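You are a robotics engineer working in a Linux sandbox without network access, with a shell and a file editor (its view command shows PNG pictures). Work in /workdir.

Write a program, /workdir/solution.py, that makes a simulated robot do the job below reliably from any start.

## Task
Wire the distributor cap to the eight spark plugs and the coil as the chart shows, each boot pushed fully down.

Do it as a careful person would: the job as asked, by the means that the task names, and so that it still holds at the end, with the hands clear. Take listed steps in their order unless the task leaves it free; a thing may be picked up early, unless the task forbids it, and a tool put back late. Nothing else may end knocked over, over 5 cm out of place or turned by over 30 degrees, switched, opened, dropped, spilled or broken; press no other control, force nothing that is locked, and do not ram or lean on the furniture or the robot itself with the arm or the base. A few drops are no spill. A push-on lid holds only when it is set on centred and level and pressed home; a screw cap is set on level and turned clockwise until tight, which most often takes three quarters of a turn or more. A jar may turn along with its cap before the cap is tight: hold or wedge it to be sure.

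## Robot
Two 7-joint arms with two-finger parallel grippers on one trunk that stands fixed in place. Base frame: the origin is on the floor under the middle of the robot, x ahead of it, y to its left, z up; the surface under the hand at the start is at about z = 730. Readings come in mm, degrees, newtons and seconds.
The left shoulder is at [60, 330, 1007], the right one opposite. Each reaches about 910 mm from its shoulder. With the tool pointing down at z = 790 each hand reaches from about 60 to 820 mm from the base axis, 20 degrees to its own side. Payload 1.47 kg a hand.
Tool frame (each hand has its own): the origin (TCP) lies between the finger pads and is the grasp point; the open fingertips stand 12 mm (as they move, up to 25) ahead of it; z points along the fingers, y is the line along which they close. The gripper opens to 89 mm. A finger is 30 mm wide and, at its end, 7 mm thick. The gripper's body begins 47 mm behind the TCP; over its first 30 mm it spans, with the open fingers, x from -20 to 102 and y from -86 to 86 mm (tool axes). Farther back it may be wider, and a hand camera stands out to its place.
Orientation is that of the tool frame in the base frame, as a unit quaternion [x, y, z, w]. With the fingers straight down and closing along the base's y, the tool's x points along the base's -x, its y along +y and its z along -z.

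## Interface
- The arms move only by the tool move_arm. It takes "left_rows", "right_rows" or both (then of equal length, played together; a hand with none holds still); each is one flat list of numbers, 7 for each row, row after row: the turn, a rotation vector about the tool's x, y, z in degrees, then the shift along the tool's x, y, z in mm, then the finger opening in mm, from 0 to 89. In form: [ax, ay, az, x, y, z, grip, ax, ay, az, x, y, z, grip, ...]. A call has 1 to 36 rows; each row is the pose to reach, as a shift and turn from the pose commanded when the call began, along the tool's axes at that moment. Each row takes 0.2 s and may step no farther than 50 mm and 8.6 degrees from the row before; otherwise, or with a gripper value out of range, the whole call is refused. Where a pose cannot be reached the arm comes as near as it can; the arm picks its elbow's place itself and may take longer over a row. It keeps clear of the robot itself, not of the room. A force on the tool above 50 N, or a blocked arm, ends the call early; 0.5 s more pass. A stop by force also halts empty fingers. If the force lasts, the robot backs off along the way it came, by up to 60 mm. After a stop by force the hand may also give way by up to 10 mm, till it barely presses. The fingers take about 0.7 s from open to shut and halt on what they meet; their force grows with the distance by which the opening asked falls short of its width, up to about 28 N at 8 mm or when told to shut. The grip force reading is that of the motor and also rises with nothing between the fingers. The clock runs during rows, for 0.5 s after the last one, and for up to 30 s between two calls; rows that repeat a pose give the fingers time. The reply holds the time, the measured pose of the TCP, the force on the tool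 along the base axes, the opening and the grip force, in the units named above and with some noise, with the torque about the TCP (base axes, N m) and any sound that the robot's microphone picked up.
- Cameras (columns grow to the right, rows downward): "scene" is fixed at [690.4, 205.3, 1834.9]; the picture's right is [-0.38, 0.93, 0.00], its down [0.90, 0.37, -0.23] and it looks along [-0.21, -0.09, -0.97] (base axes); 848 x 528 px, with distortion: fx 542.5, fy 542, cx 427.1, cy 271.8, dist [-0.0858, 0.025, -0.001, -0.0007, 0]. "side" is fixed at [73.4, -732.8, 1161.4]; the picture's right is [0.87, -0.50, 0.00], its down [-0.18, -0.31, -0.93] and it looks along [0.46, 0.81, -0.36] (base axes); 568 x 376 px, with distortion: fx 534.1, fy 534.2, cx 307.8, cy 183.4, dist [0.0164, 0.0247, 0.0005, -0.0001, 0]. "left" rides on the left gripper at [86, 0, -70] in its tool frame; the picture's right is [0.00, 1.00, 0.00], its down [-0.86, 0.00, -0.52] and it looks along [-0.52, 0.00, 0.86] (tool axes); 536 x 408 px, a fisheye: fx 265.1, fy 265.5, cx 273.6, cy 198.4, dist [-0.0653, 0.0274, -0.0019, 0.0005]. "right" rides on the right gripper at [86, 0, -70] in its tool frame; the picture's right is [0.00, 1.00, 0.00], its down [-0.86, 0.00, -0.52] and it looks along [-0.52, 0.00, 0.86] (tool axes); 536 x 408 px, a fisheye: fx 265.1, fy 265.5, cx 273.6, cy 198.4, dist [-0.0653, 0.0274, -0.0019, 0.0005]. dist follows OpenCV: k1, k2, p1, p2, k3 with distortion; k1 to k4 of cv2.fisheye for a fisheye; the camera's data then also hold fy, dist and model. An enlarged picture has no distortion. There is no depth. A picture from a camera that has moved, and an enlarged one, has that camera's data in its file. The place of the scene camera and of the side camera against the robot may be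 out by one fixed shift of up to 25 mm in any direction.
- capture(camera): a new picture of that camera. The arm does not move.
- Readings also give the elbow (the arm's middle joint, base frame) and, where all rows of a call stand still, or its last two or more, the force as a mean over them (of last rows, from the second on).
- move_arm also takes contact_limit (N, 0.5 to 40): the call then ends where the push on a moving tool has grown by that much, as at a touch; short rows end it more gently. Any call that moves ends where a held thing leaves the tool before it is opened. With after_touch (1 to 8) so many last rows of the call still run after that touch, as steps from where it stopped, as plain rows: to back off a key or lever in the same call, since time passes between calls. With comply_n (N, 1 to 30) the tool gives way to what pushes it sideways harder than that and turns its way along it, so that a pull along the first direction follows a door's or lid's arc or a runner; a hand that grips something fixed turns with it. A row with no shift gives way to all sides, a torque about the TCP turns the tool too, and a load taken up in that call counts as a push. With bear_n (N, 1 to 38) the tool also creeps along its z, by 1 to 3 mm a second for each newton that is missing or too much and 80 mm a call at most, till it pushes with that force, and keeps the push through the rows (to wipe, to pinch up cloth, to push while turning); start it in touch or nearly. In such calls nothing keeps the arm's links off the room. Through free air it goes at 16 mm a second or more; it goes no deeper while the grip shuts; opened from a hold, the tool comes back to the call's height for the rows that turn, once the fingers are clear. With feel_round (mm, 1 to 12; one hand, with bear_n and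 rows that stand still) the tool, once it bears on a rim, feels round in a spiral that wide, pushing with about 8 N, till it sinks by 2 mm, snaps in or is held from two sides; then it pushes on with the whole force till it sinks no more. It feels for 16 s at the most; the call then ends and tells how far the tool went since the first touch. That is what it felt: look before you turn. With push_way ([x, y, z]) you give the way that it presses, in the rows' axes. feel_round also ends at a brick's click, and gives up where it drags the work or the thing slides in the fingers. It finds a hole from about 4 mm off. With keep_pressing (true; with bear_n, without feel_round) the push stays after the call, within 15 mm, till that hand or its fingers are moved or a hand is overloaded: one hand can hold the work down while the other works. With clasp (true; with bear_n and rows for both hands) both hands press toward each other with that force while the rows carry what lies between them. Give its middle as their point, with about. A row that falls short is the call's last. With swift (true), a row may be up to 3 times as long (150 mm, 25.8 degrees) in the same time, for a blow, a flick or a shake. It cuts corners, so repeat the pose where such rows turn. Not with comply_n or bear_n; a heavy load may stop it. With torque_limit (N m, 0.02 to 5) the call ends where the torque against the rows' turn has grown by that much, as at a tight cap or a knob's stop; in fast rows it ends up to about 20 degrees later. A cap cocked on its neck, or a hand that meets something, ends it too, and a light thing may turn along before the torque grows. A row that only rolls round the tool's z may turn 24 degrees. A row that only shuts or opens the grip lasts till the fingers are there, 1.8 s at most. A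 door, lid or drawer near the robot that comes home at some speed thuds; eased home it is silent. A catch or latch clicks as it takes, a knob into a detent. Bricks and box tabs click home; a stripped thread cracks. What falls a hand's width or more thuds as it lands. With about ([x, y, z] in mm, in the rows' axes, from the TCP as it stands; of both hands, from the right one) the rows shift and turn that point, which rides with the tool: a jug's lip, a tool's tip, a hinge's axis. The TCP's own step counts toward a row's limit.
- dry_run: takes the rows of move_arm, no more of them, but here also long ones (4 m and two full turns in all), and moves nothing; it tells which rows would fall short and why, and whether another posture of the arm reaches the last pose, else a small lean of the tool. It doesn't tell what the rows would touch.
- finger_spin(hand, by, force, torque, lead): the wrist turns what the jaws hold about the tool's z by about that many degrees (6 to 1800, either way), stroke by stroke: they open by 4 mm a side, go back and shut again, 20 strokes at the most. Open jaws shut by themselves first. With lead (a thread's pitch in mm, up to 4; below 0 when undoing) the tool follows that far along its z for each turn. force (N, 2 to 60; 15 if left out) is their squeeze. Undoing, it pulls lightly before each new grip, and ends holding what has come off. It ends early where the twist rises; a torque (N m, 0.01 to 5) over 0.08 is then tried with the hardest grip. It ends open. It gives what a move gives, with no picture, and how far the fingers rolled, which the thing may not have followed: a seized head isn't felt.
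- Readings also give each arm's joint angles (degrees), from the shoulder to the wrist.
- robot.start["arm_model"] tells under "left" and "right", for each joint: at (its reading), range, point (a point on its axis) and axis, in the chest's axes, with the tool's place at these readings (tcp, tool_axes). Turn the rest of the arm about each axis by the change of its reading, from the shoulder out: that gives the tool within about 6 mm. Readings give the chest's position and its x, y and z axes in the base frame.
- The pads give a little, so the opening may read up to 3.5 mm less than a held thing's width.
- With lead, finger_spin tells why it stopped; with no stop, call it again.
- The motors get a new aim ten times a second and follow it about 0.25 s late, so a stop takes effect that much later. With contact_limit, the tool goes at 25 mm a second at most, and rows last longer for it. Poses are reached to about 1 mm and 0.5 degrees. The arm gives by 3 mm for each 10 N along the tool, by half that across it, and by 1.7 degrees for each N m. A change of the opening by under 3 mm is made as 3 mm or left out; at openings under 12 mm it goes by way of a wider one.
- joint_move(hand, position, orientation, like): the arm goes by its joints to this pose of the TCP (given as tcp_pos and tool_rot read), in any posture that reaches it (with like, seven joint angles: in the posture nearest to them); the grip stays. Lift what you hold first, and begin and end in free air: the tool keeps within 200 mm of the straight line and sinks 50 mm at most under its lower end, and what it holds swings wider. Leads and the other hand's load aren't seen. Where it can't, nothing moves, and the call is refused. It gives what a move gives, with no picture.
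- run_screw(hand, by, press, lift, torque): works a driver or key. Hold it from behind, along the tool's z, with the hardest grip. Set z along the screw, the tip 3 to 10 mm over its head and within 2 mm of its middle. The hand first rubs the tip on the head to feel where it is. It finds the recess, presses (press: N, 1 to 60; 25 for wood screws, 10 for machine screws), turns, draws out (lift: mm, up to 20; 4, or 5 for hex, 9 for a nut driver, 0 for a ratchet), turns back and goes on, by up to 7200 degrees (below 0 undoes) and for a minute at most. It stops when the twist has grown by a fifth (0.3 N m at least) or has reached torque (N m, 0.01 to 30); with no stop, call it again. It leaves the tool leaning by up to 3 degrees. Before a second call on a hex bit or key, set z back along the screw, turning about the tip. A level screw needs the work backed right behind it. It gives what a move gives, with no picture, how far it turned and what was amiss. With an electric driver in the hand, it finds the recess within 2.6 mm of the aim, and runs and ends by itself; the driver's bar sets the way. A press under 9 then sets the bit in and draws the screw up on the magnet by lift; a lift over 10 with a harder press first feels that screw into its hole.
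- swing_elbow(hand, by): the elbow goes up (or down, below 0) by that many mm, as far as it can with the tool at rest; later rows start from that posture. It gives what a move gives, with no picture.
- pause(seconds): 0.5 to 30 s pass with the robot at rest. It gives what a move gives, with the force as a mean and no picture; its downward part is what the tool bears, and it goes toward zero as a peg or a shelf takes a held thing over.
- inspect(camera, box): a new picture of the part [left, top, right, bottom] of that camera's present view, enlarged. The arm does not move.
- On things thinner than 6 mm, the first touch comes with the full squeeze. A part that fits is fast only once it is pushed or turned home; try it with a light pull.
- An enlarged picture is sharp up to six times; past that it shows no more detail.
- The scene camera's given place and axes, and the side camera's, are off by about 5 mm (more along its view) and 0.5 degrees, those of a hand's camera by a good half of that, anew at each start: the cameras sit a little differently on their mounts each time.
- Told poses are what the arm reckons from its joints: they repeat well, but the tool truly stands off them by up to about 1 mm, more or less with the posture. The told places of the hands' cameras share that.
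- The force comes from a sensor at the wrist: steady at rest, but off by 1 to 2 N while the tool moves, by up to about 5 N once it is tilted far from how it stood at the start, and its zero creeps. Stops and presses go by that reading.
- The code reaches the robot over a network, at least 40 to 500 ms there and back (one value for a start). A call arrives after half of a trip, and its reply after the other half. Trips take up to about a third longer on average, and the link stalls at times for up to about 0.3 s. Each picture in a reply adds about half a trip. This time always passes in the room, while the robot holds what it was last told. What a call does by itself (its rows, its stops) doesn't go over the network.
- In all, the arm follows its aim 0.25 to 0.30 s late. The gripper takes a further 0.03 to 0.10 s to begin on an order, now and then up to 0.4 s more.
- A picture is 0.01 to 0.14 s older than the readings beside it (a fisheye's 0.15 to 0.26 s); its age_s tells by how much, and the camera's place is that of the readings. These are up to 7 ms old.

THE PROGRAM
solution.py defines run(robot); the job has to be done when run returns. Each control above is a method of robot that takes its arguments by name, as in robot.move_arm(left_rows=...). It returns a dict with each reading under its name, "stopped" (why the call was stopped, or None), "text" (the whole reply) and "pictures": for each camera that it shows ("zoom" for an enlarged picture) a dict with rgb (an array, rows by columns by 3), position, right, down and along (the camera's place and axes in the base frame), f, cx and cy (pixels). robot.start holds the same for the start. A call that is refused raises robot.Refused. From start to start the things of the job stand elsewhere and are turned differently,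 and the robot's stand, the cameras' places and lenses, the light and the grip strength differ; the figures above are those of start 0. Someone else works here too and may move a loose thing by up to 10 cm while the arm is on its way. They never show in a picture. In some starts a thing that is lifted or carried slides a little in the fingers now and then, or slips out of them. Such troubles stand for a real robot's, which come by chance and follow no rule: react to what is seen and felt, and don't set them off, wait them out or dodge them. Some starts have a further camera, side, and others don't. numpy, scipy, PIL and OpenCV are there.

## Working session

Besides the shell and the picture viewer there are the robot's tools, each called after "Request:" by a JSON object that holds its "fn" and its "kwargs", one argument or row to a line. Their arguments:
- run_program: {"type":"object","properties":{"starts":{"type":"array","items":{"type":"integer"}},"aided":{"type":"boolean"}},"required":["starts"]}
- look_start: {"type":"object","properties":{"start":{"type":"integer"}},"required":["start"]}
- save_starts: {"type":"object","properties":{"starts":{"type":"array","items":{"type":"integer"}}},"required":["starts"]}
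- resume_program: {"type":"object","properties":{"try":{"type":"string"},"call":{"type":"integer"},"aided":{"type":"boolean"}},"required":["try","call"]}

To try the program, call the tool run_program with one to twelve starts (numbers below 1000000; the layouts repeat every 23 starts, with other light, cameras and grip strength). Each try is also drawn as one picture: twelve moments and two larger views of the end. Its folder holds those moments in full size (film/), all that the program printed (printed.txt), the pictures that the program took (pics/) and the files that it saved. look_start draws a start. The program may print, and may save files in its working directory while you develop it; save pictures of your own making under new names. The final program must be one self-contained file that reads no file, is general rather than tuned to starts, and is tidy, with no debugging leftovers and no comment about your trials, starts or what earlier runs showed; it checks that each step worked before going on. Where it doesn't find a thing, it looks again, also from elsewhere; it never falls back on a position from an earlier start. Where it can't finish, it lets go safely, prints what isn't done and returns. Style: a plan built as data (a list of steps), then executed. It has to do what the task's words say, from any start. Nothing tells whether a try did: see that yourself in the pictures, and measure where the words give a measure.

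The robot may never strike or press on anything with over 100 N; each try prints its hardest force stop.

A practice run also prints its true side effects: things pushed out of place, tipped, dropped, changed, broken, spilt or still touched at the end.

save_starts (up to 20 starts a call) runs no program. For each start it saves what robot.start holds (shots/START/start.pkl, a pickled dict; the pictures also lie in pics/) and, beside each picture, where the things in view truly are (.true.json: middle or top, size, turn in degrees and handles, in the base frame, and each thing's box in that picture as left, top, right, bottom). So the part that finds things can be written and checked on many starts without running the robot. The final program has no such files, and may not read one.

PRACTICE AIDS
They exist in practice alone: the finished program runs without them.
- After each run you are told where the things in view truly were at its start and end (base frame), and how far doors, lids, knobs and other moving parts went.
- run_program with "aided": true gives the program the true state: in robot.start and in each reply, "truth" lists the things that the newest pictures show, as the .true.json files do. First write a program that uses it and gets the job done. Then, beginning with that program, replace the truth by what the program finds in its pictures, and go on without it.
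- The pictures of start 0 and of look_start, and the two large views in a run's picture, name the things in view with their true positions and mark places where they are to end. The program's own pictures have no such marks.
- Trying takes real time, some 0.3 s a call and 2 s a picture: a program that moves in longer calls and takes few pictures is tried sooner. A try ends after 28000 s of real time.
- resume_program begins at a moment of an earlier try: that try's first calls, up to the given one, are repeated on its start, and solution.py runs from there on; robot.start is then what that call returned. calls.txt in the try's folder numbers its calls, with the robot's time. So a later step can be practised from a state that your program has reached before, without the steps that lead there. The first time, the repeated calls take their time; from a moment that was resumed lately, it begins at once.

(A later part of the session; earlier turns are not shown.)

```bash
cd /workdir && ls . src dev runs | head -150 && wc -l src/*.py && cat build.sh
```

```text
.:
build.sh
dev
pics
runs
shots
solution.py
src
start0
v

dev:
base.py
cal008.pkl
cal008b.pkl
ck.py
e1.py
e2.py
e3.py
e4.py
e5.py
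e6.py
he004.pkl
kin.py
lib.py
m.sh
mock.py
mont.py
res.py
t1.py
t10.py
t11.py
t2.py
t3.py
t4.py
t5.py
t6.py
t7.py
t8.py
t9.py
u1.py
u10.py
u11.py
u12.py
u13.py
u2.py
u3.py
u4.py
u5.py
u6.py
u7.py
u8.py
u9.py
wrap.py
x1.py

runs:
003_start0
004_start0
005_start0
006_start0
007_start0
008_start10
008_start19
008_start2
008_start5
009_start0
010_start0
010_start19
010_start5
011_start0
011_start19
011_start5
012_start0
012_start1
012_start19
012_start3
012_start4
012_start5
012_start6
012_start7
013_start0
013_start1
013_start11
013_start12
013_start13
013_start14
013_start15
013_start16
013_start2
013_start3
013_start8
013_start9

src:
p1_geometry.py
p2_camera.py
p3_boots.py
p4_bench.py
p5_arms.py
p6_job.py
   88 src/p1_geometry.py
   91 src/p2_camera.py
  212 src/p3_boots.py
  149 src/p4_bench.py
  370 src/p5_arms.py
  471 src/p6_job.py
 1381 total
#!/bin/bash
# usage: build.sh [final | extra dev files...]
cd /workdir
if [ "$1" = final ]; then cat src/p*.py > solution.py; else cat src/p*.py dev/wrap.py "$@" > solution.py; fi
python3 -c "import ast;ast.parse(open('solution.py').read())" && wc -l solution.py
```

```bash
cd /workdir && cat src/p1_geometry.py src/p2_camera.py src/p3_boots.py
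```

```text
"""Wires a V8 distributor cap to its eight spark plugs and the coil, with two arms."""
from dataclasses import dataclass
from functools import cached_property
from itertools import product

import cv2
import numpy as np
from scipy.optimize import least_squares
from scipy.spatial.distance import cdist
from scipy.spatial.transform import Rotation

# ---------------------------------------------------------------- geometry (mm, degrees)

UP = np.array([0.0, 0.0, 1.0])
FINGERS_DOWN = np.diag([-1.0, 1.0, -1.0])


class Trouble(Exception):
    """A step did not work; the message says what was seen or felt."""


def vec(*values):
    return np.array(values, float)


def unit(v):
    return v / np.maximum(np.linalg.norm(v, axis=-1, keepdims=True), 1e-9)


def length(v):
    return np.linalg.norm(v, axis=-1)


def square_to(v, axis):
    """The unit part of v that is square to axis."""
    return unit(v - axis * np.sum(v * axis, axis=-1, keepdims=True))


def angle_between(a, b):
    return float(np.degrees(np.arccos(np.clip(unit(a) @ unit(b), -1, 1))))


def turn(axis, degrees):
    return Rotation.from_rotvec(np.asarray(axis, float) * degrees, degrees=True).as_matrix()


def turn_vector(matrix):
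    return Rotation.from_matrix(matrix).as_rotvec(degrees=True)


def heading(degrees):
    return vec(np.cos(np.radians(degrees)), np.sin(np.radians(degrees)), 0)


def attitude(yaw, tilt):
    """Fingers down, tipped away from the camera's side by tilt; at yaw 0 the camera is on the robot's side."""
    return turn(UP, yaw) @ turn((0, 1, 0), -tilt) @ FINGERS_DOWN


@dataclass
class Pose:
    p: np.ndarray
    R: np.ndarray

    def out(self, local):
        return np.asarray(local, float) @ self.R.T + self.p

    def into(self, points):
        return (np.asarray(points, float) - self.p) @ self.R

    def then(self, other):
        return Pose(self.out(other.p), self.R @ other.R)

    def inverse(self):
        return Pose(-self.p @ self.R, self.R.T)

    def moved(self, shift):
        return Pose(self.p + shift, self.R)

    def backed(self, distance):
        return self.moved(-distance * self.R[:, 2])

    def toward(self, other, share):
        return Pose(self.p + share * (other.p - self.p), self.R @ turn(turn_vector(self.R.T @ other.R), share))

    def gap(self, other):
        return float(length(other.p - self.p)), float(length(turn_vector(self.R.T @ other.R)))


# ---------------------------------------------------------------- pictures

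TABLE_TINT = vec(0.80, 1.0, 0.90)


class View:
    """One picture with its camera; the camera's axes are right, down and along."""

    def __init__(self, picture):
        self.rgb = np.asarray(picture["rgb"], np.float32)
        axes = np.array([picture["right"], picture["down"], picture["along"]], float).T
        self.pose = Pose(vec(*picture["position"]), Rotation.from_matrix(axes).as_matrix())
        self.focal = vec(picture["f"], picture.get("fy", picture["f"]))
        self.centre = vec(picture["cx"], picture["cy"])
        self.fisheye = picture["dist"] if picture.get("model") == "fisheye" else None
        self.size = vec(*self.rgb.shape[1::-1])
        self.hidden = np.zeros(self.rgb.shape[:2], np.float32)

    @cached_property
    def layers(self):
        return colour_layers(self)

    def pixels(self, points, pose=None):
        local = (pose or self.pose).into(points)
        if self.fisheye is None:
            return local[..., :2] / np.maximum(local[..., 2:], 1e-3) * self.focal + self.centre
        t = np.arctan2(length(local[..., :2]), local[..., 2])[..., None]
        bent = t * (1 + sum(k * t ** (2 * i + 2) for i, k in enumerate(self.fisheye)))
        return unit(local[..., :2]) * bent * self.focal + self.centre

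    def rays(self, pixels):
        flat = (np.asarray(pixels, float) - self.centre) / self.focal
        return unit(np.concatenate([flat, np.ones_like(flat[..., :1])], -1) @ self.pose.R.T)

    def scale(self, point):
        """Pixels for each mm at that point."""
        return self.focal[0] / max(self.pose.into(point)[2], 1.0)

    def shows(self, points):
        at = self.pixels(points)
        return np.all((at >= 0) & (at <= self.size - 1), axis=-1)

    def hide(self, points):
        """Marks what the hull of these points covers as hidden."""
        ahead = points[self.pose.into(points)[:, 2] > 5]
        if len(ahead) > 2:
            cv2.fillConvexPoly(self.hidden, cv2.convexHull(np.clip(self.pixels(ahead), -3e4, 3e4).astype(np.int32)), 1.0)

    def at(self, layer, points, outside=0.0):
        return sample(layer, self.pixels(points), outside)

    def logs(self, blur=1.0):
        """The logarithms of red, green and blue."""
        return np.log(cv2.GaussianBlur(self.rgb, (0, 0), blur) + 6).transpose(2, 0, 1)


def sample(layer, pixels, outside=0.0):
    flat = np.clip(pixels.reshape(-1, 2), -9, 9999).astype(np.float32)
    padded = np.resize(flat, (-(-len(flat) // 1024), 1024, 2))
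    values = cv2.remap(layer, padded, None, cv2.INTER_LINEAR, borderValue=[outside] * 4)
    return values.reshape(-1, *layer.shape[2:])[:len(flat)].reshape(pixels.shape[:-1] + layer.shape[2:])


def above(values, limit, softness):
    return (0.5 + 0.5 * np.tanh((values - limit) / softness)).astype(np.float32)


def grid(*axes):
    return np.stack(np.meshgrid(*axes, indexing="ij"), -1)


def table_gains(view):
    """Gains that bring the green table to a standard colour, or None if it is not in the picture."""
    r, g, b = view.logs()
    green = (g - r > 0.1) & (g - b > -0.03) & (g - r < 0.45)
    if green.mean() < 0.03:
        return None
    return (130 * TABLE_TINT / np.median(view.rgb[green], axis=0)).astype(np.float32)


def brass_spots(view, scale):
    """Pixel middles of the brass terminals."""
    r, g, b = view.logs()
    mask = ((g - b - 0.5 * abs(r - g) > 0.1) & (r - g < 0.45) & (r - g > -0.02)).astype(np.uint8)
    mask = cv2.morphologyEx(mask, cv2.MORPH_OPEN, np.ones((3, 3)))
    mask = cv2.morphologyEx(mask, cv2.MORPH_CLOSE, np.ones((5, 5)))
    outlines = cv2.findContours(mask, cv2.RETR_EXTERNAL, cv2.CHAIN_APPROX_NONE)[0]
    blobs = [cv2.moments(cv2.convexHull(outline)) for outline in outlines]
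    spots = [(m["m10"] / m["m00"], m["m01"] / m["m00"]) for m in blobs if 12 < m["m00"] / scale ** 2 < 100]
    return np.array(spots).reshape(-1, 2)

# ---------------------------------------------------------------- finding boots in pictures


@dataclass(frozen=True)
class Kind:
    """A rubber boot: a barrel from the mouth on, then a cone to the neck, where the cable leaves."""
    colour: str
    radius: float
    barrel: float
    length: float

    def rings(self):
        """Points on its outline, with the mouth at the origin and opening along z."""
        profile = [(0, self.radius), (self.barrel, self.radius), (self.length, 5.5)]
        return np.array([r * heading(a) - s * UP for s, r in profile for a in range(0, 360, 10)])


GREY = Kind("grey", 9.5, 42.0, 52.0)
BLACK = Kind("black", 11.5, 26.0, 36.0)


@dataclass
class Boot:
    """The axis points out of the mouth."""
    kind: Kind
    mouth: np.ndarray
    axis: np.ndarray
    score: float = 0.0

    def point(self, from_mouth):
        return self.mouth - np.multiply.outer(from_mouth, self.axis)

    @property
    def middle(self):
        return self.point(self.kind.length / 2)

    def frame(self):
        across = unit(np.cross(self.axis, np.eye(3)[np.argmin(abs(self.axis))]))
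        return Pose(self.mouth, np.column_stack([across, np.cross(self.axis, across), self.axis]))

    def into(self, pose):
        return Boot(self.kind, pose.into(self.mouth), self.axis @ pose.R, self.score)

    def out(self, pose):
        return Boot(self.kind, pose.out(self.mouth), pose.R @ self.axis, self.score)


def colour_layers(view):
    """For each colour, how well each pixel fits it, from 0 to 1."""
    r, g, b = view.logs()
    magenta, blue, light = r + b - 2 * g, b - r, g - np.log(136)
    rubber = above(magenta, -0.11, 0.06) * above(-magenta, -0.38, 0.08)
    layers = {
        "grey": rubber * above(blue, 0.02, 0.05) * above(-blue, -0.25, 0.05) * above(light, -0.7, 0.12) * above(-light, -0.4, 0.1),
        "black": rubber * above(blue, -0.05, 0.08) * above(-blue, -0.36, 0.08) * above(-light, 0.55, 0.12),
        "red": above(r - g, 0.35, 0.1) * above(magenta, 0.3, 0.1),
        "yellow": above(g - b, 0.45, 0.1) * above(r - g, -0.02, 0.05) * above(g - r, -0.3, 0.05),
    }
    return {colour: layer + view.hidden * (0.3 - layer) for colour, layer in layers.items()}


def directions(count):
    """Directions spread evenly over the sphere."""
    z = 1 - (2 * np.arange(count) + 1) / count
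    around = np.arange(count) * np.pi * (3 - 5 ** 0.5)
    return np.column_stack([np.sqrt(1 - z * z) * np.cos(around), np.sqrt(1 - z * z) * np.sin(around), z])


def boot_scores(views, kind, cable, mouths, axes):
    """How much each guess looks like a boot with its cable; 1 at best."""
    r, size = kind.radius, kind.length
    inner = grid(np.linspace(0.08, 0.8, 5) * size, vec(-0.7, 0, 0.7) * r).reshape(-1, 2)
    outer = grid(np.linspace(0.1, 0.8, 4) * size, vec(-r - 2.5, r + 2.5)).reshape(-1, 2)
    stub = grid(size + vec(3, 7, 12), vec(0)).reshape(-1, 2)
    total = 0
    for view in views:
        sight = unit(mouths - view.pose.p)
        across = unit(np.cross(axes, sight))
        ahead = square_to(axes, sight) * (2.5 + r * abs(np.sum(axes * sight, -1, keepdims=True)))

        def mean(colour, places, origins=mouths):
            points = origins[:, None] - places[:, :1] * axes[:, None] + places[:, 1:] * across[:, None]
            return view.at(view.layers[colour], points, 0.3).mean(1)

        front = mean(kind.colour, grid(vec(0), vec(-0.4, 0, 0.4) * r).reshape(-1, 2), mouths + ahead)
        total = total + mean(kind.colour, inner) - 0.4 * mean(kind.colour, outer) - 0.2 * front + 0.5 * (mean(cable, stub) - 1)
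    return total / len(views)


def find_boots(views, kind, cable, places, axes=None, most=8):
    """The boots whose necks lie at or near the given places, best first."""
    axes = directions(300) if axes is None else axes
    middle = places.mean(0)
    near = []
    for view in views:
        blur = 3.5 * view.scale(middle)
        rubber, wire = (cv2.GaussianBlur(view.layers[colour], (0, 0), blur) for colour in (kind.colour, cable))
        near.append(view.at(np.minimum(np.minimum(rubber, wire) / 0.25, 1), places, 0.4))
    near = np.mean(near, 0)
    necks = places[np.argsort(-near)[:np.sum(near > 0.45)]]
    if not len(necks):
        return []
    necks = necks[np.sort(np.unique(necks // 6, axis=0, return_index=True)[1])[:700]]
    necks, axes = np.repeat(necks, len(axes), 0), np.tile(axes, (len(necks), 1))
    probes = [(cable, -8), (kind.colour, 0.4 * kind.length), (kind.colour, 0.85 * kind.length)]
    rough = sum(view.at(view.layers[colour], necks + s * axes, 0.3) for view in views for colour, s in probes)
    keep = np.argsort(-rough)[:12000]
    mouths, axes = necks[keep] + kind.length * axes[keep], axes[keep]
    scores = boot_scores(views, kind, cable, mouths, axes)
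    middles = mouths - kind.length / 2 * axes
    boots = []
    for _ in range(most):
        best = np.argmax(scores)
        if scores[best] < 0.1:
            break
        boot = climb(views, cable, Boot(kind, mouths[best], axes[best]))
        scores[(length(middles - middles[best]) < 15) | (length(middles - boot.middle) < 15)] = -1
        boots.append(boot)
    found = []
    for boot in sorted(boots, key=lambda b: -b.score):
        if boot.score > 0.35 and not any(same_in_a_view(views, boot, other) for other in found):
            found.append(boot)
    return found


def same_in_a_view(views, one, other):
    """Whether both claim the same patch of some picture."""
    return any(length(v.pixels(one.middle) - v.pixels(other.middle)) < 9 * v.scale(one.middle)
               and length(v.pixels(one.mouth) - v.pixels(other.mouth)) < 15 * v.scale(one.middle) for v in views)


def climb(views, cable, boot):
    """The best-looking boot near a guess."""
    random = np.random.default_rng(0)
    middle, axis, half = boot.middle, boot.axis, boot.kind.length / 2
    for spread in (3, 2.2, 1.5, 1, 0.7):
        noise = random.normal(size=(2, 200, 3)) * spread
        noise[:, 0] = 0
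        middles, axes = middle + noise[0], unit(axis + noise[1] / half)
        scores = boot_scores(views, boot.kind, cable, middles + half * axes, axes)
        best = np.argmax(scores)
        middle, axis = middles[best], axes[best]
    return Boot(boot.kind, middle + half * axis, axis, float(scores[best]))


def outline(view, boot):
    """Points of the boot that lie on its outline in a view, and the outline's outward normals in pixels."""
    points = boot.frame().out(boot.kind.rings())
    pixels = view.pixels(points)
    hull = cv2.convexHull(pixels.astype(np.float32), returnPoints=False).ravel()
    hull = np.append(hull, hull[0])
    steps = np.diff(pixels[hull], axis=0)
    run = np.append(0, np.cumsum(length(steps)))
    marks = (np.arange(70) + 0.5) / 70 * run[-1]
    normals = unit(steps[np.searchsorted(run, marks) - 1] @ [[0, -1], [1, 0]])
    on_outline = np.column_stack([np.interp(marks, run, points[hull, i]) for i in range(3)])
    outward = np.sum(normals * (view.pixels(on_outline) - pixels.mean(0)), 1, keepdims=True)
    return on_outline, normals * np.sign(outward)


def edges_seen(view, boot, reach):
    """Where the boot's outline shows: its points, their normals, the pixels of the edge, and weights."""
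    points, normals = outline(view, boot)
    scale = view.scale(boot.middle)
    offsets = np.arange(-reach - 1.5, reach + 1.51, 0.125)
    pixels = view.pixels(points)
    rubber = np.where(view.hidden > 0, np.nan, view.layers[boot.kind.colour]).astype(np.float32)
    profiles = sample(rubber, pixels[:, None] + normals[:, None] * offsets[:, None] * scale, np.nan)
    ramp = np.sin(np.linspace(0, 2 * np.pi, 25))
    falls = np.nan_to_num(np.lib.stride_tricks.sliding_window_view(profiles, 25, axis=1) @ ramp / ramp[:12].sum())
    offsets = offsets[12:-12]
    best = np.argmax(falls * (1 - 0.3 * (offsets / reach) ** 2), 1)
    found = pixels + normals * offsets[best, None] * scale
    strength = falls[np.arange(len(best)), best]
    clear = (strength > 0.3) & (abs(offsets[best]) < reach - 0.1)
    return points, normals / scale, found, np.where(clear, strength, 0)


def fit_boot(views, guess, loose=(4.0, 12.0), reaches=(4, 3, 2, 1.5)):
    """Fits the outline to the edges. loose is how far (mm, degrees) the guess may be out.

    The score of the result is the share of the outline that lies on an edge.
    """
    frame = Pose(guess.middle, guess.frame().R)
    half = guess.kind.length / 2

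    def placed(x):
        return Pose(frame.p + x[:3], frame.R @ turn((x[3], x[4], 0), 1))

    x = np.zeros(5)
    for reach in reaches:
        pose = placed(x)
        boot = Boot(guess.kind, pose.out(half * UP), pose.R[:, 2])
        edges = [(view, *edges_seen(view, boot, reach)) for view in views]

        def misses(x):
            now = placed(x)
            return np.concatenate([np.sum((view.pixels(now.out(pose.into(points))) - found) * normals, 1) * weights
                                   for view, points, normals, found, weights in edges])

        x = least_squares(lambda x: np.concatenate([misses(x) / 0.5, x[:3] / loose[0], x[3:] / loose[1]]),
                          x, loss="cauchy", max_nfev=15).x
    weights = np.concatenate([edge[-1] for edge in edges])
    pose = placed(x)
    return Boot(guess.kind, pose.out(half * UP), pose.R[:, 2], float(np.mean(abs(misses(x)) < 0.8 * weights)))


def at_height(views, boot, height):
    """The boot moved along the line of sight, where pictures tell least, until its middle is at that height."""
    sight = sum(unit(boot.middle - view.pose.p) for view in views)
    return Boot(boot.kind, boot.mouth + sight * (height - boot.middle[2]) / sight[2], boot.axis, boot.score)
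```

```bash
cd /workdir && cat src/p4_bench.py src/p5_arms.py
```

```text
# ---------------------------------------------------------------- the test bench
# Its frame has the origin on the table under the cap's middle, x toward the coil, y to the odd plugs.

FIRING_ORDER = (1, 8, 4, 3, 6, 5, 7, 2)
TOWER_RING = 49.0
BRASS_HEIGHT = 96.5
CAP_TOP = 78.0
CAP_RADIUS = 62.0


@dataclass(frozen=True)
class Post:
    """A terminal. top is the height of its tip, seat that of a boot's mouth when it is fully down."""
    name: str
    x: float
    y: float
    top: float
    seat: float
    kind: Kind

    def at(self, height):
        return vec(self.x, self.y, height)


def bench_posts(first_tower):
    """All terminals by name; the towers go clockwise in firing order from the bearing of number 1."""
    posts = [Post("centre", 0, 0, 98, 81, BLACK), Post("coil", 110, 0, 97.2, 80.2, BLACK)]
    for step, number in enumerate(FIRING_ORDER):
        x, y, _ = TOWER_RING * heading(first_tower - 45 * step)
        posts.append(Post(f"tower {number}", x, y, 98, 81, BLACK))
        posts.append(Post(f"plug {number}", 45 * ((number - 1) // 2) - 50, 115 if number % 2 else -115, 95, 62, GREY))
    return {post.name: post for post in posts}


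BRASS = np.array([TOWER_RING * heading(22.5 + 45 * i) for i in range(8)] + [vec(0, 0, 0), vec(110, 0, -0.8)]) + BRASS_HEIGHT * UP


def balls(points, radius):
    """Rows of x, y, z and radius."""
    points = np.reshape(points, (-1, 3))
    return np.column_stack([points, np.full(len(points), radius)])


def rod(start, end, radius, spacing):
    return balls(np.linspace(start, end, int(length(np.subtract(end, start)) / spacing) + 2), radius)


def shell(low, high, spacing):
    """Points on the faces of a box."""
    points = grid(*(np.linspace(a, b, int((b - a) / spacing) + 2) for a, b in zip(low, high))).reshape(-1, 3)
    return points[np.any(np.isclose(points, low) | np.isclose(points, high), axis=1)]


def drum(x, radius, top):
    rings = [(r, top) for r in np.arange(radius, 0, -12)] + [(radius, z) for z in np.arange(top, 10, -14)]
    return [vec(x, 0, z) + r * heading(a) for r, z in rings for a in np.arange(0, 360, 600 / r)]


def bench_shape(posts):
    """The bench as a cloud of balls, with the room that the chart behind it may take up."""
    parts = [shell((-72, y, 6), (107, y + 49, 45), 11) for y in (98, -147)]
    parts += [grid(np.arange(-94, 156, 12), np.linspace(-149, 149, 26), [6.0]), drum(0, CAP_RADIUS - 1, CAP_TOP - 1), drum(110, 29, 76)]
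    shape = [balls(part, 1.0) for part in parts] + [balls(vec(-56, 46, 38), 21.0)]
    for post in posts.values():
        shape += [rod(post.at(post.seat), post.at(post.top - 13), 7.0, 5), balls(post.at(post.top - 4), 4.0)]
        if post.kind is GREY:
            shape.append(balls(post.at(50), 11.0))
    shape += [rod((255 + 0.3 * z, -290, z), (255 + 0.3 * z, 290, z), 15.0, 30) for z in range(15, 280, 30)]
    return np.vstack(shape)


def boot_shape(boot):
    r = boot.kind.radius
    return rod(boot.point(r / 2), boot.point(boot.kind.length - r), r, 5)


def arch_shape(one, other, cable_length):
    """A fitted lead's cable, taken as half an ellipse between the necks of its boots."""
    start, end = (post.at(post.seat + post.kind.length) for post in (one, other))
    half = length(end - start) / 2
    rise = np.sqrt(max(2 * (cable_length / np.pi) ** 2 - half ** 2, 900))
    return balls([start + (end - start) * (1 - cos) / 2 + rise * sin * UP for cos, sin, _ in map(heading, range(0, 181, 5))], 4.0)


def find_cap(view, table):
    """The middle of the round orange cap in a picture from above, or None."""
    places = grid(np.arange(200, 800, 2.0), np.arange(-400, 400, 2.0), [table + CAP_TOP])[:, :, 0]
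    orange = (view.at(view.layers["red"], places) > 0.3).astype(np.uint8)
    depth = 2 * cv2.distanceTransform(cv2.morphologyEx(orange, cv2.MORPH_CLOSE, np.ones((11, 11))), cv2.DIST_L2, 5)
    best = np.unravel_index(depth.argmax(), depth.shape)
    return places[best] - CAP_TOP * UP if 0.75 < depth[best] / CAP_RADIUS < 1.3 else None


def brass_misses(view, spots, bench, camera=None):
    """For each brass terminal, the nearest spot seen and how far off it is in mm."""
    gaps = length(view.pixels(bench.out(BRASS), camera)[:, None] - spots) / view.scale(bench.out(BRASS[8]))
    return spots[gaps.argmin(1)], gaps.min(1)


def rough_bench(view, cap):
    """The bench's frame from one picture of the brass terminals, or None."""
    spots = brass_spots(view, view.scale(cap + BRASS_HEIGHT * UP))
    if len(spots) < 8:
        return None
    rays = view.rays(spots)
    tips = view.pose.p + rays * ((cap[2] + BRASS_HEIGHT - view.pose.p[2]) / rays[:, 2:])
    guesses = [Pose(tip - BRASS_HEIGHT * UP, turn(UP, yaw)) for tip in tips for yaw in range(-180, 180, 2)]
    costs = [np.minimum(brass_misses(view, spots, guess)[1], 8).sum() for guess in guesses]
    best = guesses[np.argmin(costs)]
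    misses = brass_misses(view, spots, best)[1]
    return best if misses[-1] < 6 and np.sum(misses < 5) >= 8 else None


def adjust_bench(views, rough):
    """The bench's frame and the error of the camera's mount, from pictures of the terminals from all round."""
    spots = [brass_spots(view, view.scale(rough.out(BRASS[8]))) for view in views]
    seen = [(view, found) for view, found in zip(views, spots) if len(found)]

    def unpack(x):
        return Pose(rough.p + x[:3], rough.R @ turn(UP, x[3])), Pose(x[4:7], turn(x[7:], 1))

    def misses(x, pairs):
        bench, error = unpack(x)
        gaps = [(view.pixels(bench.out(BRASS[ok]), view.pose.then(error)) - found) / view.scale(bench.out(BRASS[8]))
                for view, ok, found in pairs]
        return np.concatenate([np.vstack(gaps).ravel() / 0.3, x[4:7] / 3, x[7:] / 0.3])

    x = np.zeros(10)
    for gate in (16, 8, 3, 1.5):
        bench, error = unpack(x)
        matches = [brass_misses(view, found, bench, view.pose.then(error)) for view, found in seen]
        pairs = [(view, gaps < gate, near[gaps < gate]) for (view, _), (near, gaps) in zip(seen, matches)]
        if sum(ok.sum() >= 6 for _, ok, _ in pairs) < 4:
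            raise Trouble("the brass terminals do not show clearly enough")
        x = least_squares(misses, x, loss="soft_l1", args=(pairs,)).x
    return unpack(x)


def first_tower(view, bench):
    """The bearing of the tower that the white label on the cap marks as number 1."""
    bearings = 22.5 + 45 * np.arange(8)
    patch = grid(np.arange(-5, 6.0), np.arange(-5, 6.0), [CAP_TOP]).reshape(-1, 3)
    r, g, b = view.logs()
    white = above(b - r, -0.1, 0.05)
    shares = [view.at(white, bench.out(patch + 27 * heading(bearing))).mean() for bearing in bearings]
    if max(shares) < 0.5:
        raise Trouble("the label of tower 1 does not show")
    return bearings[np.argmax(shares)]

# ---------------------------------------------------------------- arms

ELBOW_SEEDS = [(20, 0, 0, 100, 0, 80), (5, -20, 0, 130, 0, 40), (40, -10, -10, 110, 0, 60), (-10, 20, 20, 100, -30, 70),
               (50, -10, -50, 110, -40, 70), (0, 20, -10, 90, 50, 70), (40, 20, -60, 100, 0, 80), (-30, 20, 40, 100, 20, 60)]
NOTHING = np.zeros((0, 4))


class Chain:
    """The seven joints of one arm; angles in degrees."""

    def __init__(self, start, hand):
        model = start["arm_model"][hand]
        chest = Pose(vec(*start["chest position"]), np.array(start["chest axes"], float).T)
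        self.zero = vec(*model["at"])
        self.low, self.high = np.array(model["range"], float).T
        self.points = chest.out(model["point"])
        self.axes = unit(np.array(model["axis"]) @ chest.R.T)
        self.tool = Pose(chest.out(model["tcp"]), Rotation.from_matrix(chest.R @ np.array(model["tool_axes"]).T).as_matrix())

    def place(self, joints):
        """The tool's pose, and a point and the axis of each joint."""
        turns = Rotation.from_rotvec(self.axes * (joints - self.zero)[:, None], degrees=True).as_matrix()
        R, shift = np.eye(3), np.zeros(3)
        points, axes = np.empty((7, 3)), np.empty((7, 3))
        for i in range(7):
            points[i], axes[i] = R @ self.points[i] + shift, R @ self.axes[i]
            R = R @ turns[i]
            shift = points[i] - R @ self.points[i]
        return Pose(shift, R).then(self.tool), points, axes

    def solve(self, goal, joints, tries=12):
        """The joints that reach the pose with the least change, or None."""
        for _ in range(tries):
            tool, points, axes = self.place(joints)
            error = np.append((goal.p - tool.p) / 300, np.radians(turn_vector(goal.R @ tool.R.T)))
            if length(error) < 2e-3:
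                return joints
            slopes = np.vstack([np.cross(axes, tool.p - points).T / 300, axes.T])
            step = slopes.T @ np.linalg.solve(slopes @ slopes.T + 1e-3 * np.eye(6), error * min(1, 0.3 / length(error)))
            joints = np.clip(joints + np.degrees(step), self.low, self.high)
        return None

    def follow(self, joints, poses):
        """The postures on the way through these poses, or None where the arm cannot follow."""
        postures = []
        for pose in poses:
            before, joints = joints, self.solve(pose, joints)
            if joints is None or abs(joints - before).max() > 30:
                return None
            postures.append(joints)
        return postures

    def margin(self, postures):
        """Degrees left to the nearest joint limit, a stretched elbow or a folded wrist."""
        q = np.reshape(postures, (-1, 7))
        return min((q - self.low).min(), (self.high - q).min(), q[:, 3].min() - 20, 145 - q[:, 5].max())


def fingertip(opening):
    return np.sqrt(55 ** 2 - (opening / 2 - 9) ** 2) - 30


def gripper_boxes(opening):
    """The gripper as boxes in the tool's frame, each a low and a high corner; the fingers come first."""
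    half, tip = opening / 2, fingertip(opening)
    fingers = [((-15, half, tip - 40), (15, half + 7, tip)), ((-8, half, tip - 50), (8, half + 14, tip - 9)),
               ((-14, half, -55), (14, half + 25, tip - 42)), ((-9, half, -80), (9, 52 + 0.4 * opening, tip - 56))]
    mirrored = [((low[0], -high[1], low[2]), (high[0], -low[1], high[2])) for low, high in fingers]
    body = [((-26, -50, -75), (26, 50, -47)), ((-36, -50, -150), (36, 50, -75)), ((-57, -19, -145), (-30, 19, -84)),
            ((76, -20, -107), (109, 20, -68)), ((36, -15, -150), (80, 15, -92))]
    return np.array(fingers + mirrored + body, float)


def box_gaps(boxes, points):
    """The distance of each point from the nearest box, below zero inside."""
    beyond = np.maximum(boxes[:, None, 0] - points, points - boxes[:, None, 1])
    return (length(np.maximum(beyond, 0)) + np.minimum(beyond.max(-1), 0)).min(0)


def link_balls(tool, points, axes):
    """The forearm and the wrist."""
    bend = points[4] + axes[4] * min(250.0, (points[3] - points[4]) @ axes[4])
    return np.vstack([rod(points[3], bend, 62, 50), rod(bend, points[4], 58, 50),
                      rod(points[4], tool.out((0, 0, -240)), 55, 40), rod(tool.out((0, 0, -240)), tool.out((0, 0, -180)), 45, 30)])


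def gap_to(things, tool, boxes, links=None):
    """The least distance from a gripper, and from its arm's links, to a cloud of balls."""
    near = things[length(things[:, :3] - tool.out((0, 0, -60))) < 200 + things[:, 3]]
    gap = (box_gaps(boxes, tool.into(near[:, :3])) - near[:, 3]).min() if len(near) else 60.0
    if links is not None:
        gap = min(gap, (cdist(links[:, :3], things[:, :3]) - links[:, 3:] - things[:, 3]).min())
    return min(gap, 60.0)


def steps(start, goal, count=None):
    count = count or step_count(start, goal)
    return [start.toward(goal, (i + 1) / count) for i in range(count)]


def step_count(start, goal, mm=40.0, degrees=7.5):
    shift, angle = start.gap(goal)
    return int(max(1, np.ceil(shift / mm), np.ceil(angle / degrees)))


def path_through(poses):
    return [poses[0]] + [pose for start, goal in zip(poses, poses[1:]) for pose in steps(start, goal)]


@dataclass
class Route:
    """Poses for one arm. At the later ones the other arm will have moved on; others, if given, stand in for it."""
    poses: list
    later: list = ()
    opening: float = None
    others: np.ndarray = None


class Arm:
    """One arm: its readings, what it was last told, its camera and what it holds."""

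    def __init__(self, start, hand):
        self.hand = hand
        self.side = 1 if hand == "left" else -1
        self.chain = Chain(start, hand)
        self.read(start)
        self.aim = self.pose
        self.opening = min(self.width, 89.0)
        self.lens = View(start["pictures"][hand])
        self.mount = self.pose.inverse().then(self.lens.pose)
        self.mount_error = Pose(np.zeros(3), np.eye(3))
        self.gains = np.ones(3, np.float32)
        self.bench = None
        self.held = None

    def read(self, reply):
        own = {key[len(self.hand) + 1:]: value for key, value in reply.items() if key.startswith(self.hand)}
        self.pose = Pose(vec(*own["tcp_pos"]), Rotation.from_quat(own["tool_rot"]).as_matrix())
        self.joints = vec(*own["joint angles"])
        self.force = vec(*own.get("mean force", own["wrist_force"]))
        self.width = own["gripper_width"]
        self.squeeze = own["grasp_force"]

    def facing(self, yaw, tilt):
        """An attitude against the bench, with the yaw mirrored for the right arm."""
        return (self.bench.R if self.bench else np.eye(3)) @ attitude(self.side * yaw, tilt)

    def viewpoint(self, target, R, distance, off_axis):
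        """The tool pose whose camera has the target at that distance, that many degrees toward the fingers from z."""
        return Pose(target - R @ (self.mount.p + distance * turn((0, 1, 0), -off_axis) @ UP), R)

    def shape(self, joints=None, opening=None):
        """The whole arm as a cloud of balls."""
        tool, points, axes = self.chain.place(self.joints if joints is None else joints)
        skin = np.vstack([shell(*box, 30) for box in gripper_boxes(opening or self.width)])
        return np.vstack([balls(tool.out(skin), 12.0), link_balls(tool, points, axes) + (0, 0, 0, 8), rod(points[1], points[3], 73, 50)])

    def detours(self, goal):
        """Postures to go through where the direct way to the goal is not free."""
        random = np.random.default_rng(0)
        middle = (self.joints + goal) / 2
        return [np.clip(middle + random.normal(size=7) * spread, self.chain.low + 8, self.chain.high - 8) for spread in range(10, 40)]


class Rig:
    """The robot's two arms, moved clear of the bench and of each other."""

    def __init__(self, robot):
        self.robot = robot
        self.left, self.right = self.arms = [Arm(robot.start, hand) for hand in ("left", "right")]
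        self.table = 730.0
        self.stands = np.vstack([rod(arm.chain.points[1] - 280 * UP, arm.chain.points[1], 73, 50) for arm in self.arms])
        self.things = balls(grid(np.arange(300, 900, 60), np.arange(-420, 480, 60), [self.table + 60]), 50.0)
        self.cables = NOTHING
        self.heard = ""

    def other(self, arm):
        return self.right if arm is self.left else self.left

    def read(self, reply, pressing=False):
        self.heard = " ".join(line for line in reply["text"].splitlines() if line.startswith("heard"))
        for arm in self.arms:
            arm.read(reply)
            if reply["stopped"] or not pressing:
                arm.aim = arm.pose
        for arm in self.arms:
            if arm.held and arm.width < arm.held.kind.radius:
                arm.held = None
                raise Trouble(f"the boot has slipped out of the {arm.hand} hand")
        return reply["stopped"]

    def wait(self, seconds, pressing=False):
        self.read(self.robot.pause(seconds=seconds), pressing)

    def gap(self, arm, postures, opening=None, others=None):
        """The least distance from the arm in these postures to the table, the bench and the other arm or other things."""
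        boxes = gripper_boxes(opening or arm.width)
        corners = np.array([corner for box in boxes for corner in product(*box.T)])
        things = np.vstack([self.things, self.stands, self.other(arm).shape() if others is None else others])
        least = 60.0
        for joints in postures:
            tool, points, axes = arm.chain.place(joints)
            links = link_balls(tool, points, axes)
            least = min(least, gap_to(things, tool, boxes, links), tool.out(corners)[:, 2].min() - self.table,
                        (links[:, 2] - links[:, 3]).min() - self.table)
        return least

    def ease(self, arm, joints, route):
        """How freely the arm goes from a posture along a route; below zero, it cannot."""
        soon = path_through(route.poses)
        postures = arm.chain.follow(joints, soon + path_through([soon[-1], *route.later]))
        if postures is None:
            return -100.0
        margin = arm.chain.margin(postures) - 3
        if margin < 0:
            return margin
        gap = min(self.gap(arm, postures[:len(soon)], route.opening, route.others),
                  self.gap(arm, postures[len(soon):], route.opening, NOTHING))
        return gap - 1 if gap < -1 else min(margin, 22) + min(gap + 1, 8)

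    def postures(self, arm, route):
        """Postures at a route's first pose from which the arm can follow it, each with its ease, best first."""
        found = []
        for seed in ELBOW_SEEDS:
            guesses = [vec(*seed, wrist) for wrist in (-130, -45, 45, 130)]
            guess = min(guesses, key=lambda joints: arm.chain.place(joints)[0].gap(route.poses[0])[1])
            joints = arm.chain.solve(route.poses[0], guess, 40)
            if joints is not None and all(abs(joints - other).max() > 8 for _, other in found):
                found.append((self.ease(arm, joints, route), joints))
        return sorted((item for item in found if item[0] >= 0), key=lambda item: -item[0])

    def play(self, paths, pressing=False, **options):
        """Plays equally long lists of poses, one for each arm given; returns why it was stopped, or None."""
        for first in range(0, len(next(iter(paths.values()))), 36):
            rows = {}
            for arm, path in paths.items():
                part = path[first:first + 36]
                rows[f"{arm.hand}_rows"] = [float(value) for pose in part for value in (
                    *turn_vector(arm.aim.R.T @ pose.R), *arm.aim.into(pose.p), arm.opening)]
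                arm.aim = part[-1]
            stopped = self.read(self.robot.move_arm(**rows, **options), pressing)
            if stopped:
                return stopped
        return None

    def move(self, goals, speed=1.0):
        """Moves each arm given straight to its goal, starting and ending gently."""
        count = max(step_count(arm.aim, goal, 30 * speed, 5.5 * min(speed, 1)) for arm, goal in goals.items())
        even = np.arange(1, count + 1) / count
        shares = even - 0.5 * np.sin(2 * np.pi * even) / (2 * np.pi)
        stopped = self.play({arm: [arm.aim.toward(goal, share) for share in shares] for arm, goal in goals.items()})
        for arm, goal in goals.items():
            if stopped or max(arm.pose.gap(goal)) > 8:
                raise Trouble(f"the {arm.hand} arm did not arrive: {stopped or 'out of reach'}")

    def is_free(self, arm, postures, wanted):
        """Whether the way keeps the wanted gap, cables included, or at least the gap that it has at its ends."""
        others = np.vstack([self.other(arm).shape(), self.cables])
        gaps = [self.gap(arm, part, None, others) for part in (postures, [postures[0], postures[-1]])]
        return gaps[0] > min(wanted, gaps[1] - 1)

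    def swing_to(self, arm, *postures):
        """Goes by the joints through these postures if the way is high and free; tells whether it did."""
        postures = [arm.joints, *postures]
        goals = [arm.chain.place(joints)[0] for joints in postures]
        way = np.vstack([np.linspace(a, b, int(abs(b - a).max() / 6) + 2) for a, b in zip(postures, postures[1:])])
        if min(goal.p[2] for goal in goals) < self.table + 150 or not self.is_free(arm, way, 15) or self.gap(arm, way) < 10:
            return False
        for goal, joints in zip(goals[1:], postures[1:]):
            try:
                stopped = self.read(self.robot.joint_move(
                    hand=arm.hand, position=goal.p.tolist(), orientation=Rotation.from_matrix(goal.R).as_quat().tolist(),
                    like=joints.tolist()))
            except self.robot.Refused:
                return False
            if stopped:
                raise Trouble(f"the {arm.hand} arm did not arrive: {stopped}")
        return True

    def try_travel(self, arm, route, detour=False):
        """Takes the arm to a route's first pose, in a posture from which it can follow it; tells whether it did."""
        goal = route.poses[0]
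        way = arm.chain.follow(arm.joints, steps(arm.pose, goal))
        straight = -1
        if way and arm.chain.margin(way) > min(3, arm.chain.margin(arm.joints) - 1) and self.is_free(arm, [arm.joints, *way], 6):
            straight = self.ease(arm, way[-1], route)
        if straight < 20:
            for ease, joints in self.postures(arm, route):
                if straight < 0 or ease > straight + 6:
                    if self.swing_to(arm, joints) or (detour and any(self.swing_to(arm, via, joints) for via in arm.detours(joints))):
                        straight = 0
                        break
        if straight >= 0 and max(arm.pose.gap(goal)) > 1:
            self.move({arm: goal})
        return straight >= 0

    def travel(self, arm, routes):
        """Takes the arm to the start of the first route that it can follow, and returns that route."""
        reachable = []
        for route in routes:
            if self.try_travel(arm, route):
                return route
            if self.postures(arm, route):
                reachable.append(route)
                if len(reachable) == 3:
                    break
        for _ in range(2 if reachable else 0):
            self.rise(arm)
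            for detour, route in product((False, True), reachable):
                if self.try_travel(arm, route, detour):
                    return route
        raise Trouble(f"the {arm.hand} arm finds no free way")

    def rise(self, arm):
        """Takes the hand higher and back or toward its own side, if it can."""
        back, aside = -square_to(arm.pose.R[:, 2], UP), vec(0, arm.side, 0)
        for up, out in product((130, 80, 40), (60 * back + 40 * aside, 80 * aside, 60 * back, 0 * back, 60 * heading(0))):
            goal = arm.pose.moved(up * UP + out)
            way = arm.chain.follow(arm.joints, steps(arm.pose, goal))
            if way and self.gap(arm, way) >= min(self.gap(arm, [arm.joints]), 10) - 1:
                return self.move({arm: goal})

    def view(self, arm, target, R, distance, radius, aspect=1.0, off_axis=22.0):
        """Takes the camera to a view of the target in that attitude, or as near to it as can be, and looks."""
        toward_shoulder = unit(np.cross(target - arm.chain.points[1], UP))
        sight = R @ turn((0, 1, 0), -off_axis) @ UP
        changes = sorted(product((0, 12, 25, 38), (0, 35, 70), (0, 25, -25, 60, -60, 180)), key=lambda c: 4 * c[0] + c[1] + abs(c[2]))
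        self.travel(arm, [Route([arm.viewpoint(target, turn(toward_shoulder, lean) @ turn(sight, roll) @ R, distance + farther, off_axis)])
                          for lean, farther, roll in changes])
        return self.look(arm, target, radius, aspect)

    def grip(self, arm, opening, pressing=False):
        arm.opening = opening
        self.play({arm: [arm.aim]}, pressing)

    def close_on(self, arm, boot):
        self.grip(arm, 0)
        if not boot.kind.radius < arm.width < 2 * boot.kind.radius + 2:
            width = arm.width
            self.grip(arm, 2 * boot.kind.radius + 10)
            self.move({arm: arm.pose.backed(70)})
            raise Trouble(f"the {arm.hand} fingers closed to {width:.0f} mm, which is not one boot")
        arm.held = boot.into(arm.pose)

    def release(self, arm, opening):
        arm.held = None
        self.grip(arm, opening)

    def feel(self, arm, shift, pace):
        """Shifts the hand by that many mm a row until it touches something; tells whether it did."""
        path = steps(arm.aim, arm.aim.moved(shift), int(length(shift) / pace) + 1)
        return self.play({arm: path}, contact_limit=3.0) is not None

    def look(self, arm, target, radius, aspect=1.0):
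        """An enlarged picture from a hand's camera of what lies within that radius of the target, or None."""
        camera = arm.pose.then(arm.mount)
        middle = arm.lens.pixels(target, camera)
        half = vec(aspect, 1) * max(40, arm.lens.focal[0] * np.arctan2(radius, length(target - camera.p)))
        low, high = np.maximum(middle - half, 0), np.minimum(middle + half, arm.lens.size)
        if np.any(high - low < 50) or angle_between(target - camera.p, camera.R[:, 2]) > 58:
            return None
        view = View(self.robot.inspect(camera=arm.hand, box=[int(v) for v in (*low, *high)])["pictures"]["zoom"])
        view.rgb *= arm.gains
        view.pose = view.pose.then(arm.mount_error)
        for hand in self.arms:
            boxes = gripper_boxes(hand.width)
            for low, high in boxes[:-2] if hand is arm else boxes:
                view.hide(hand.pose.out(shell(low - 0.8, high + 0.8, 30)))
        return view
```

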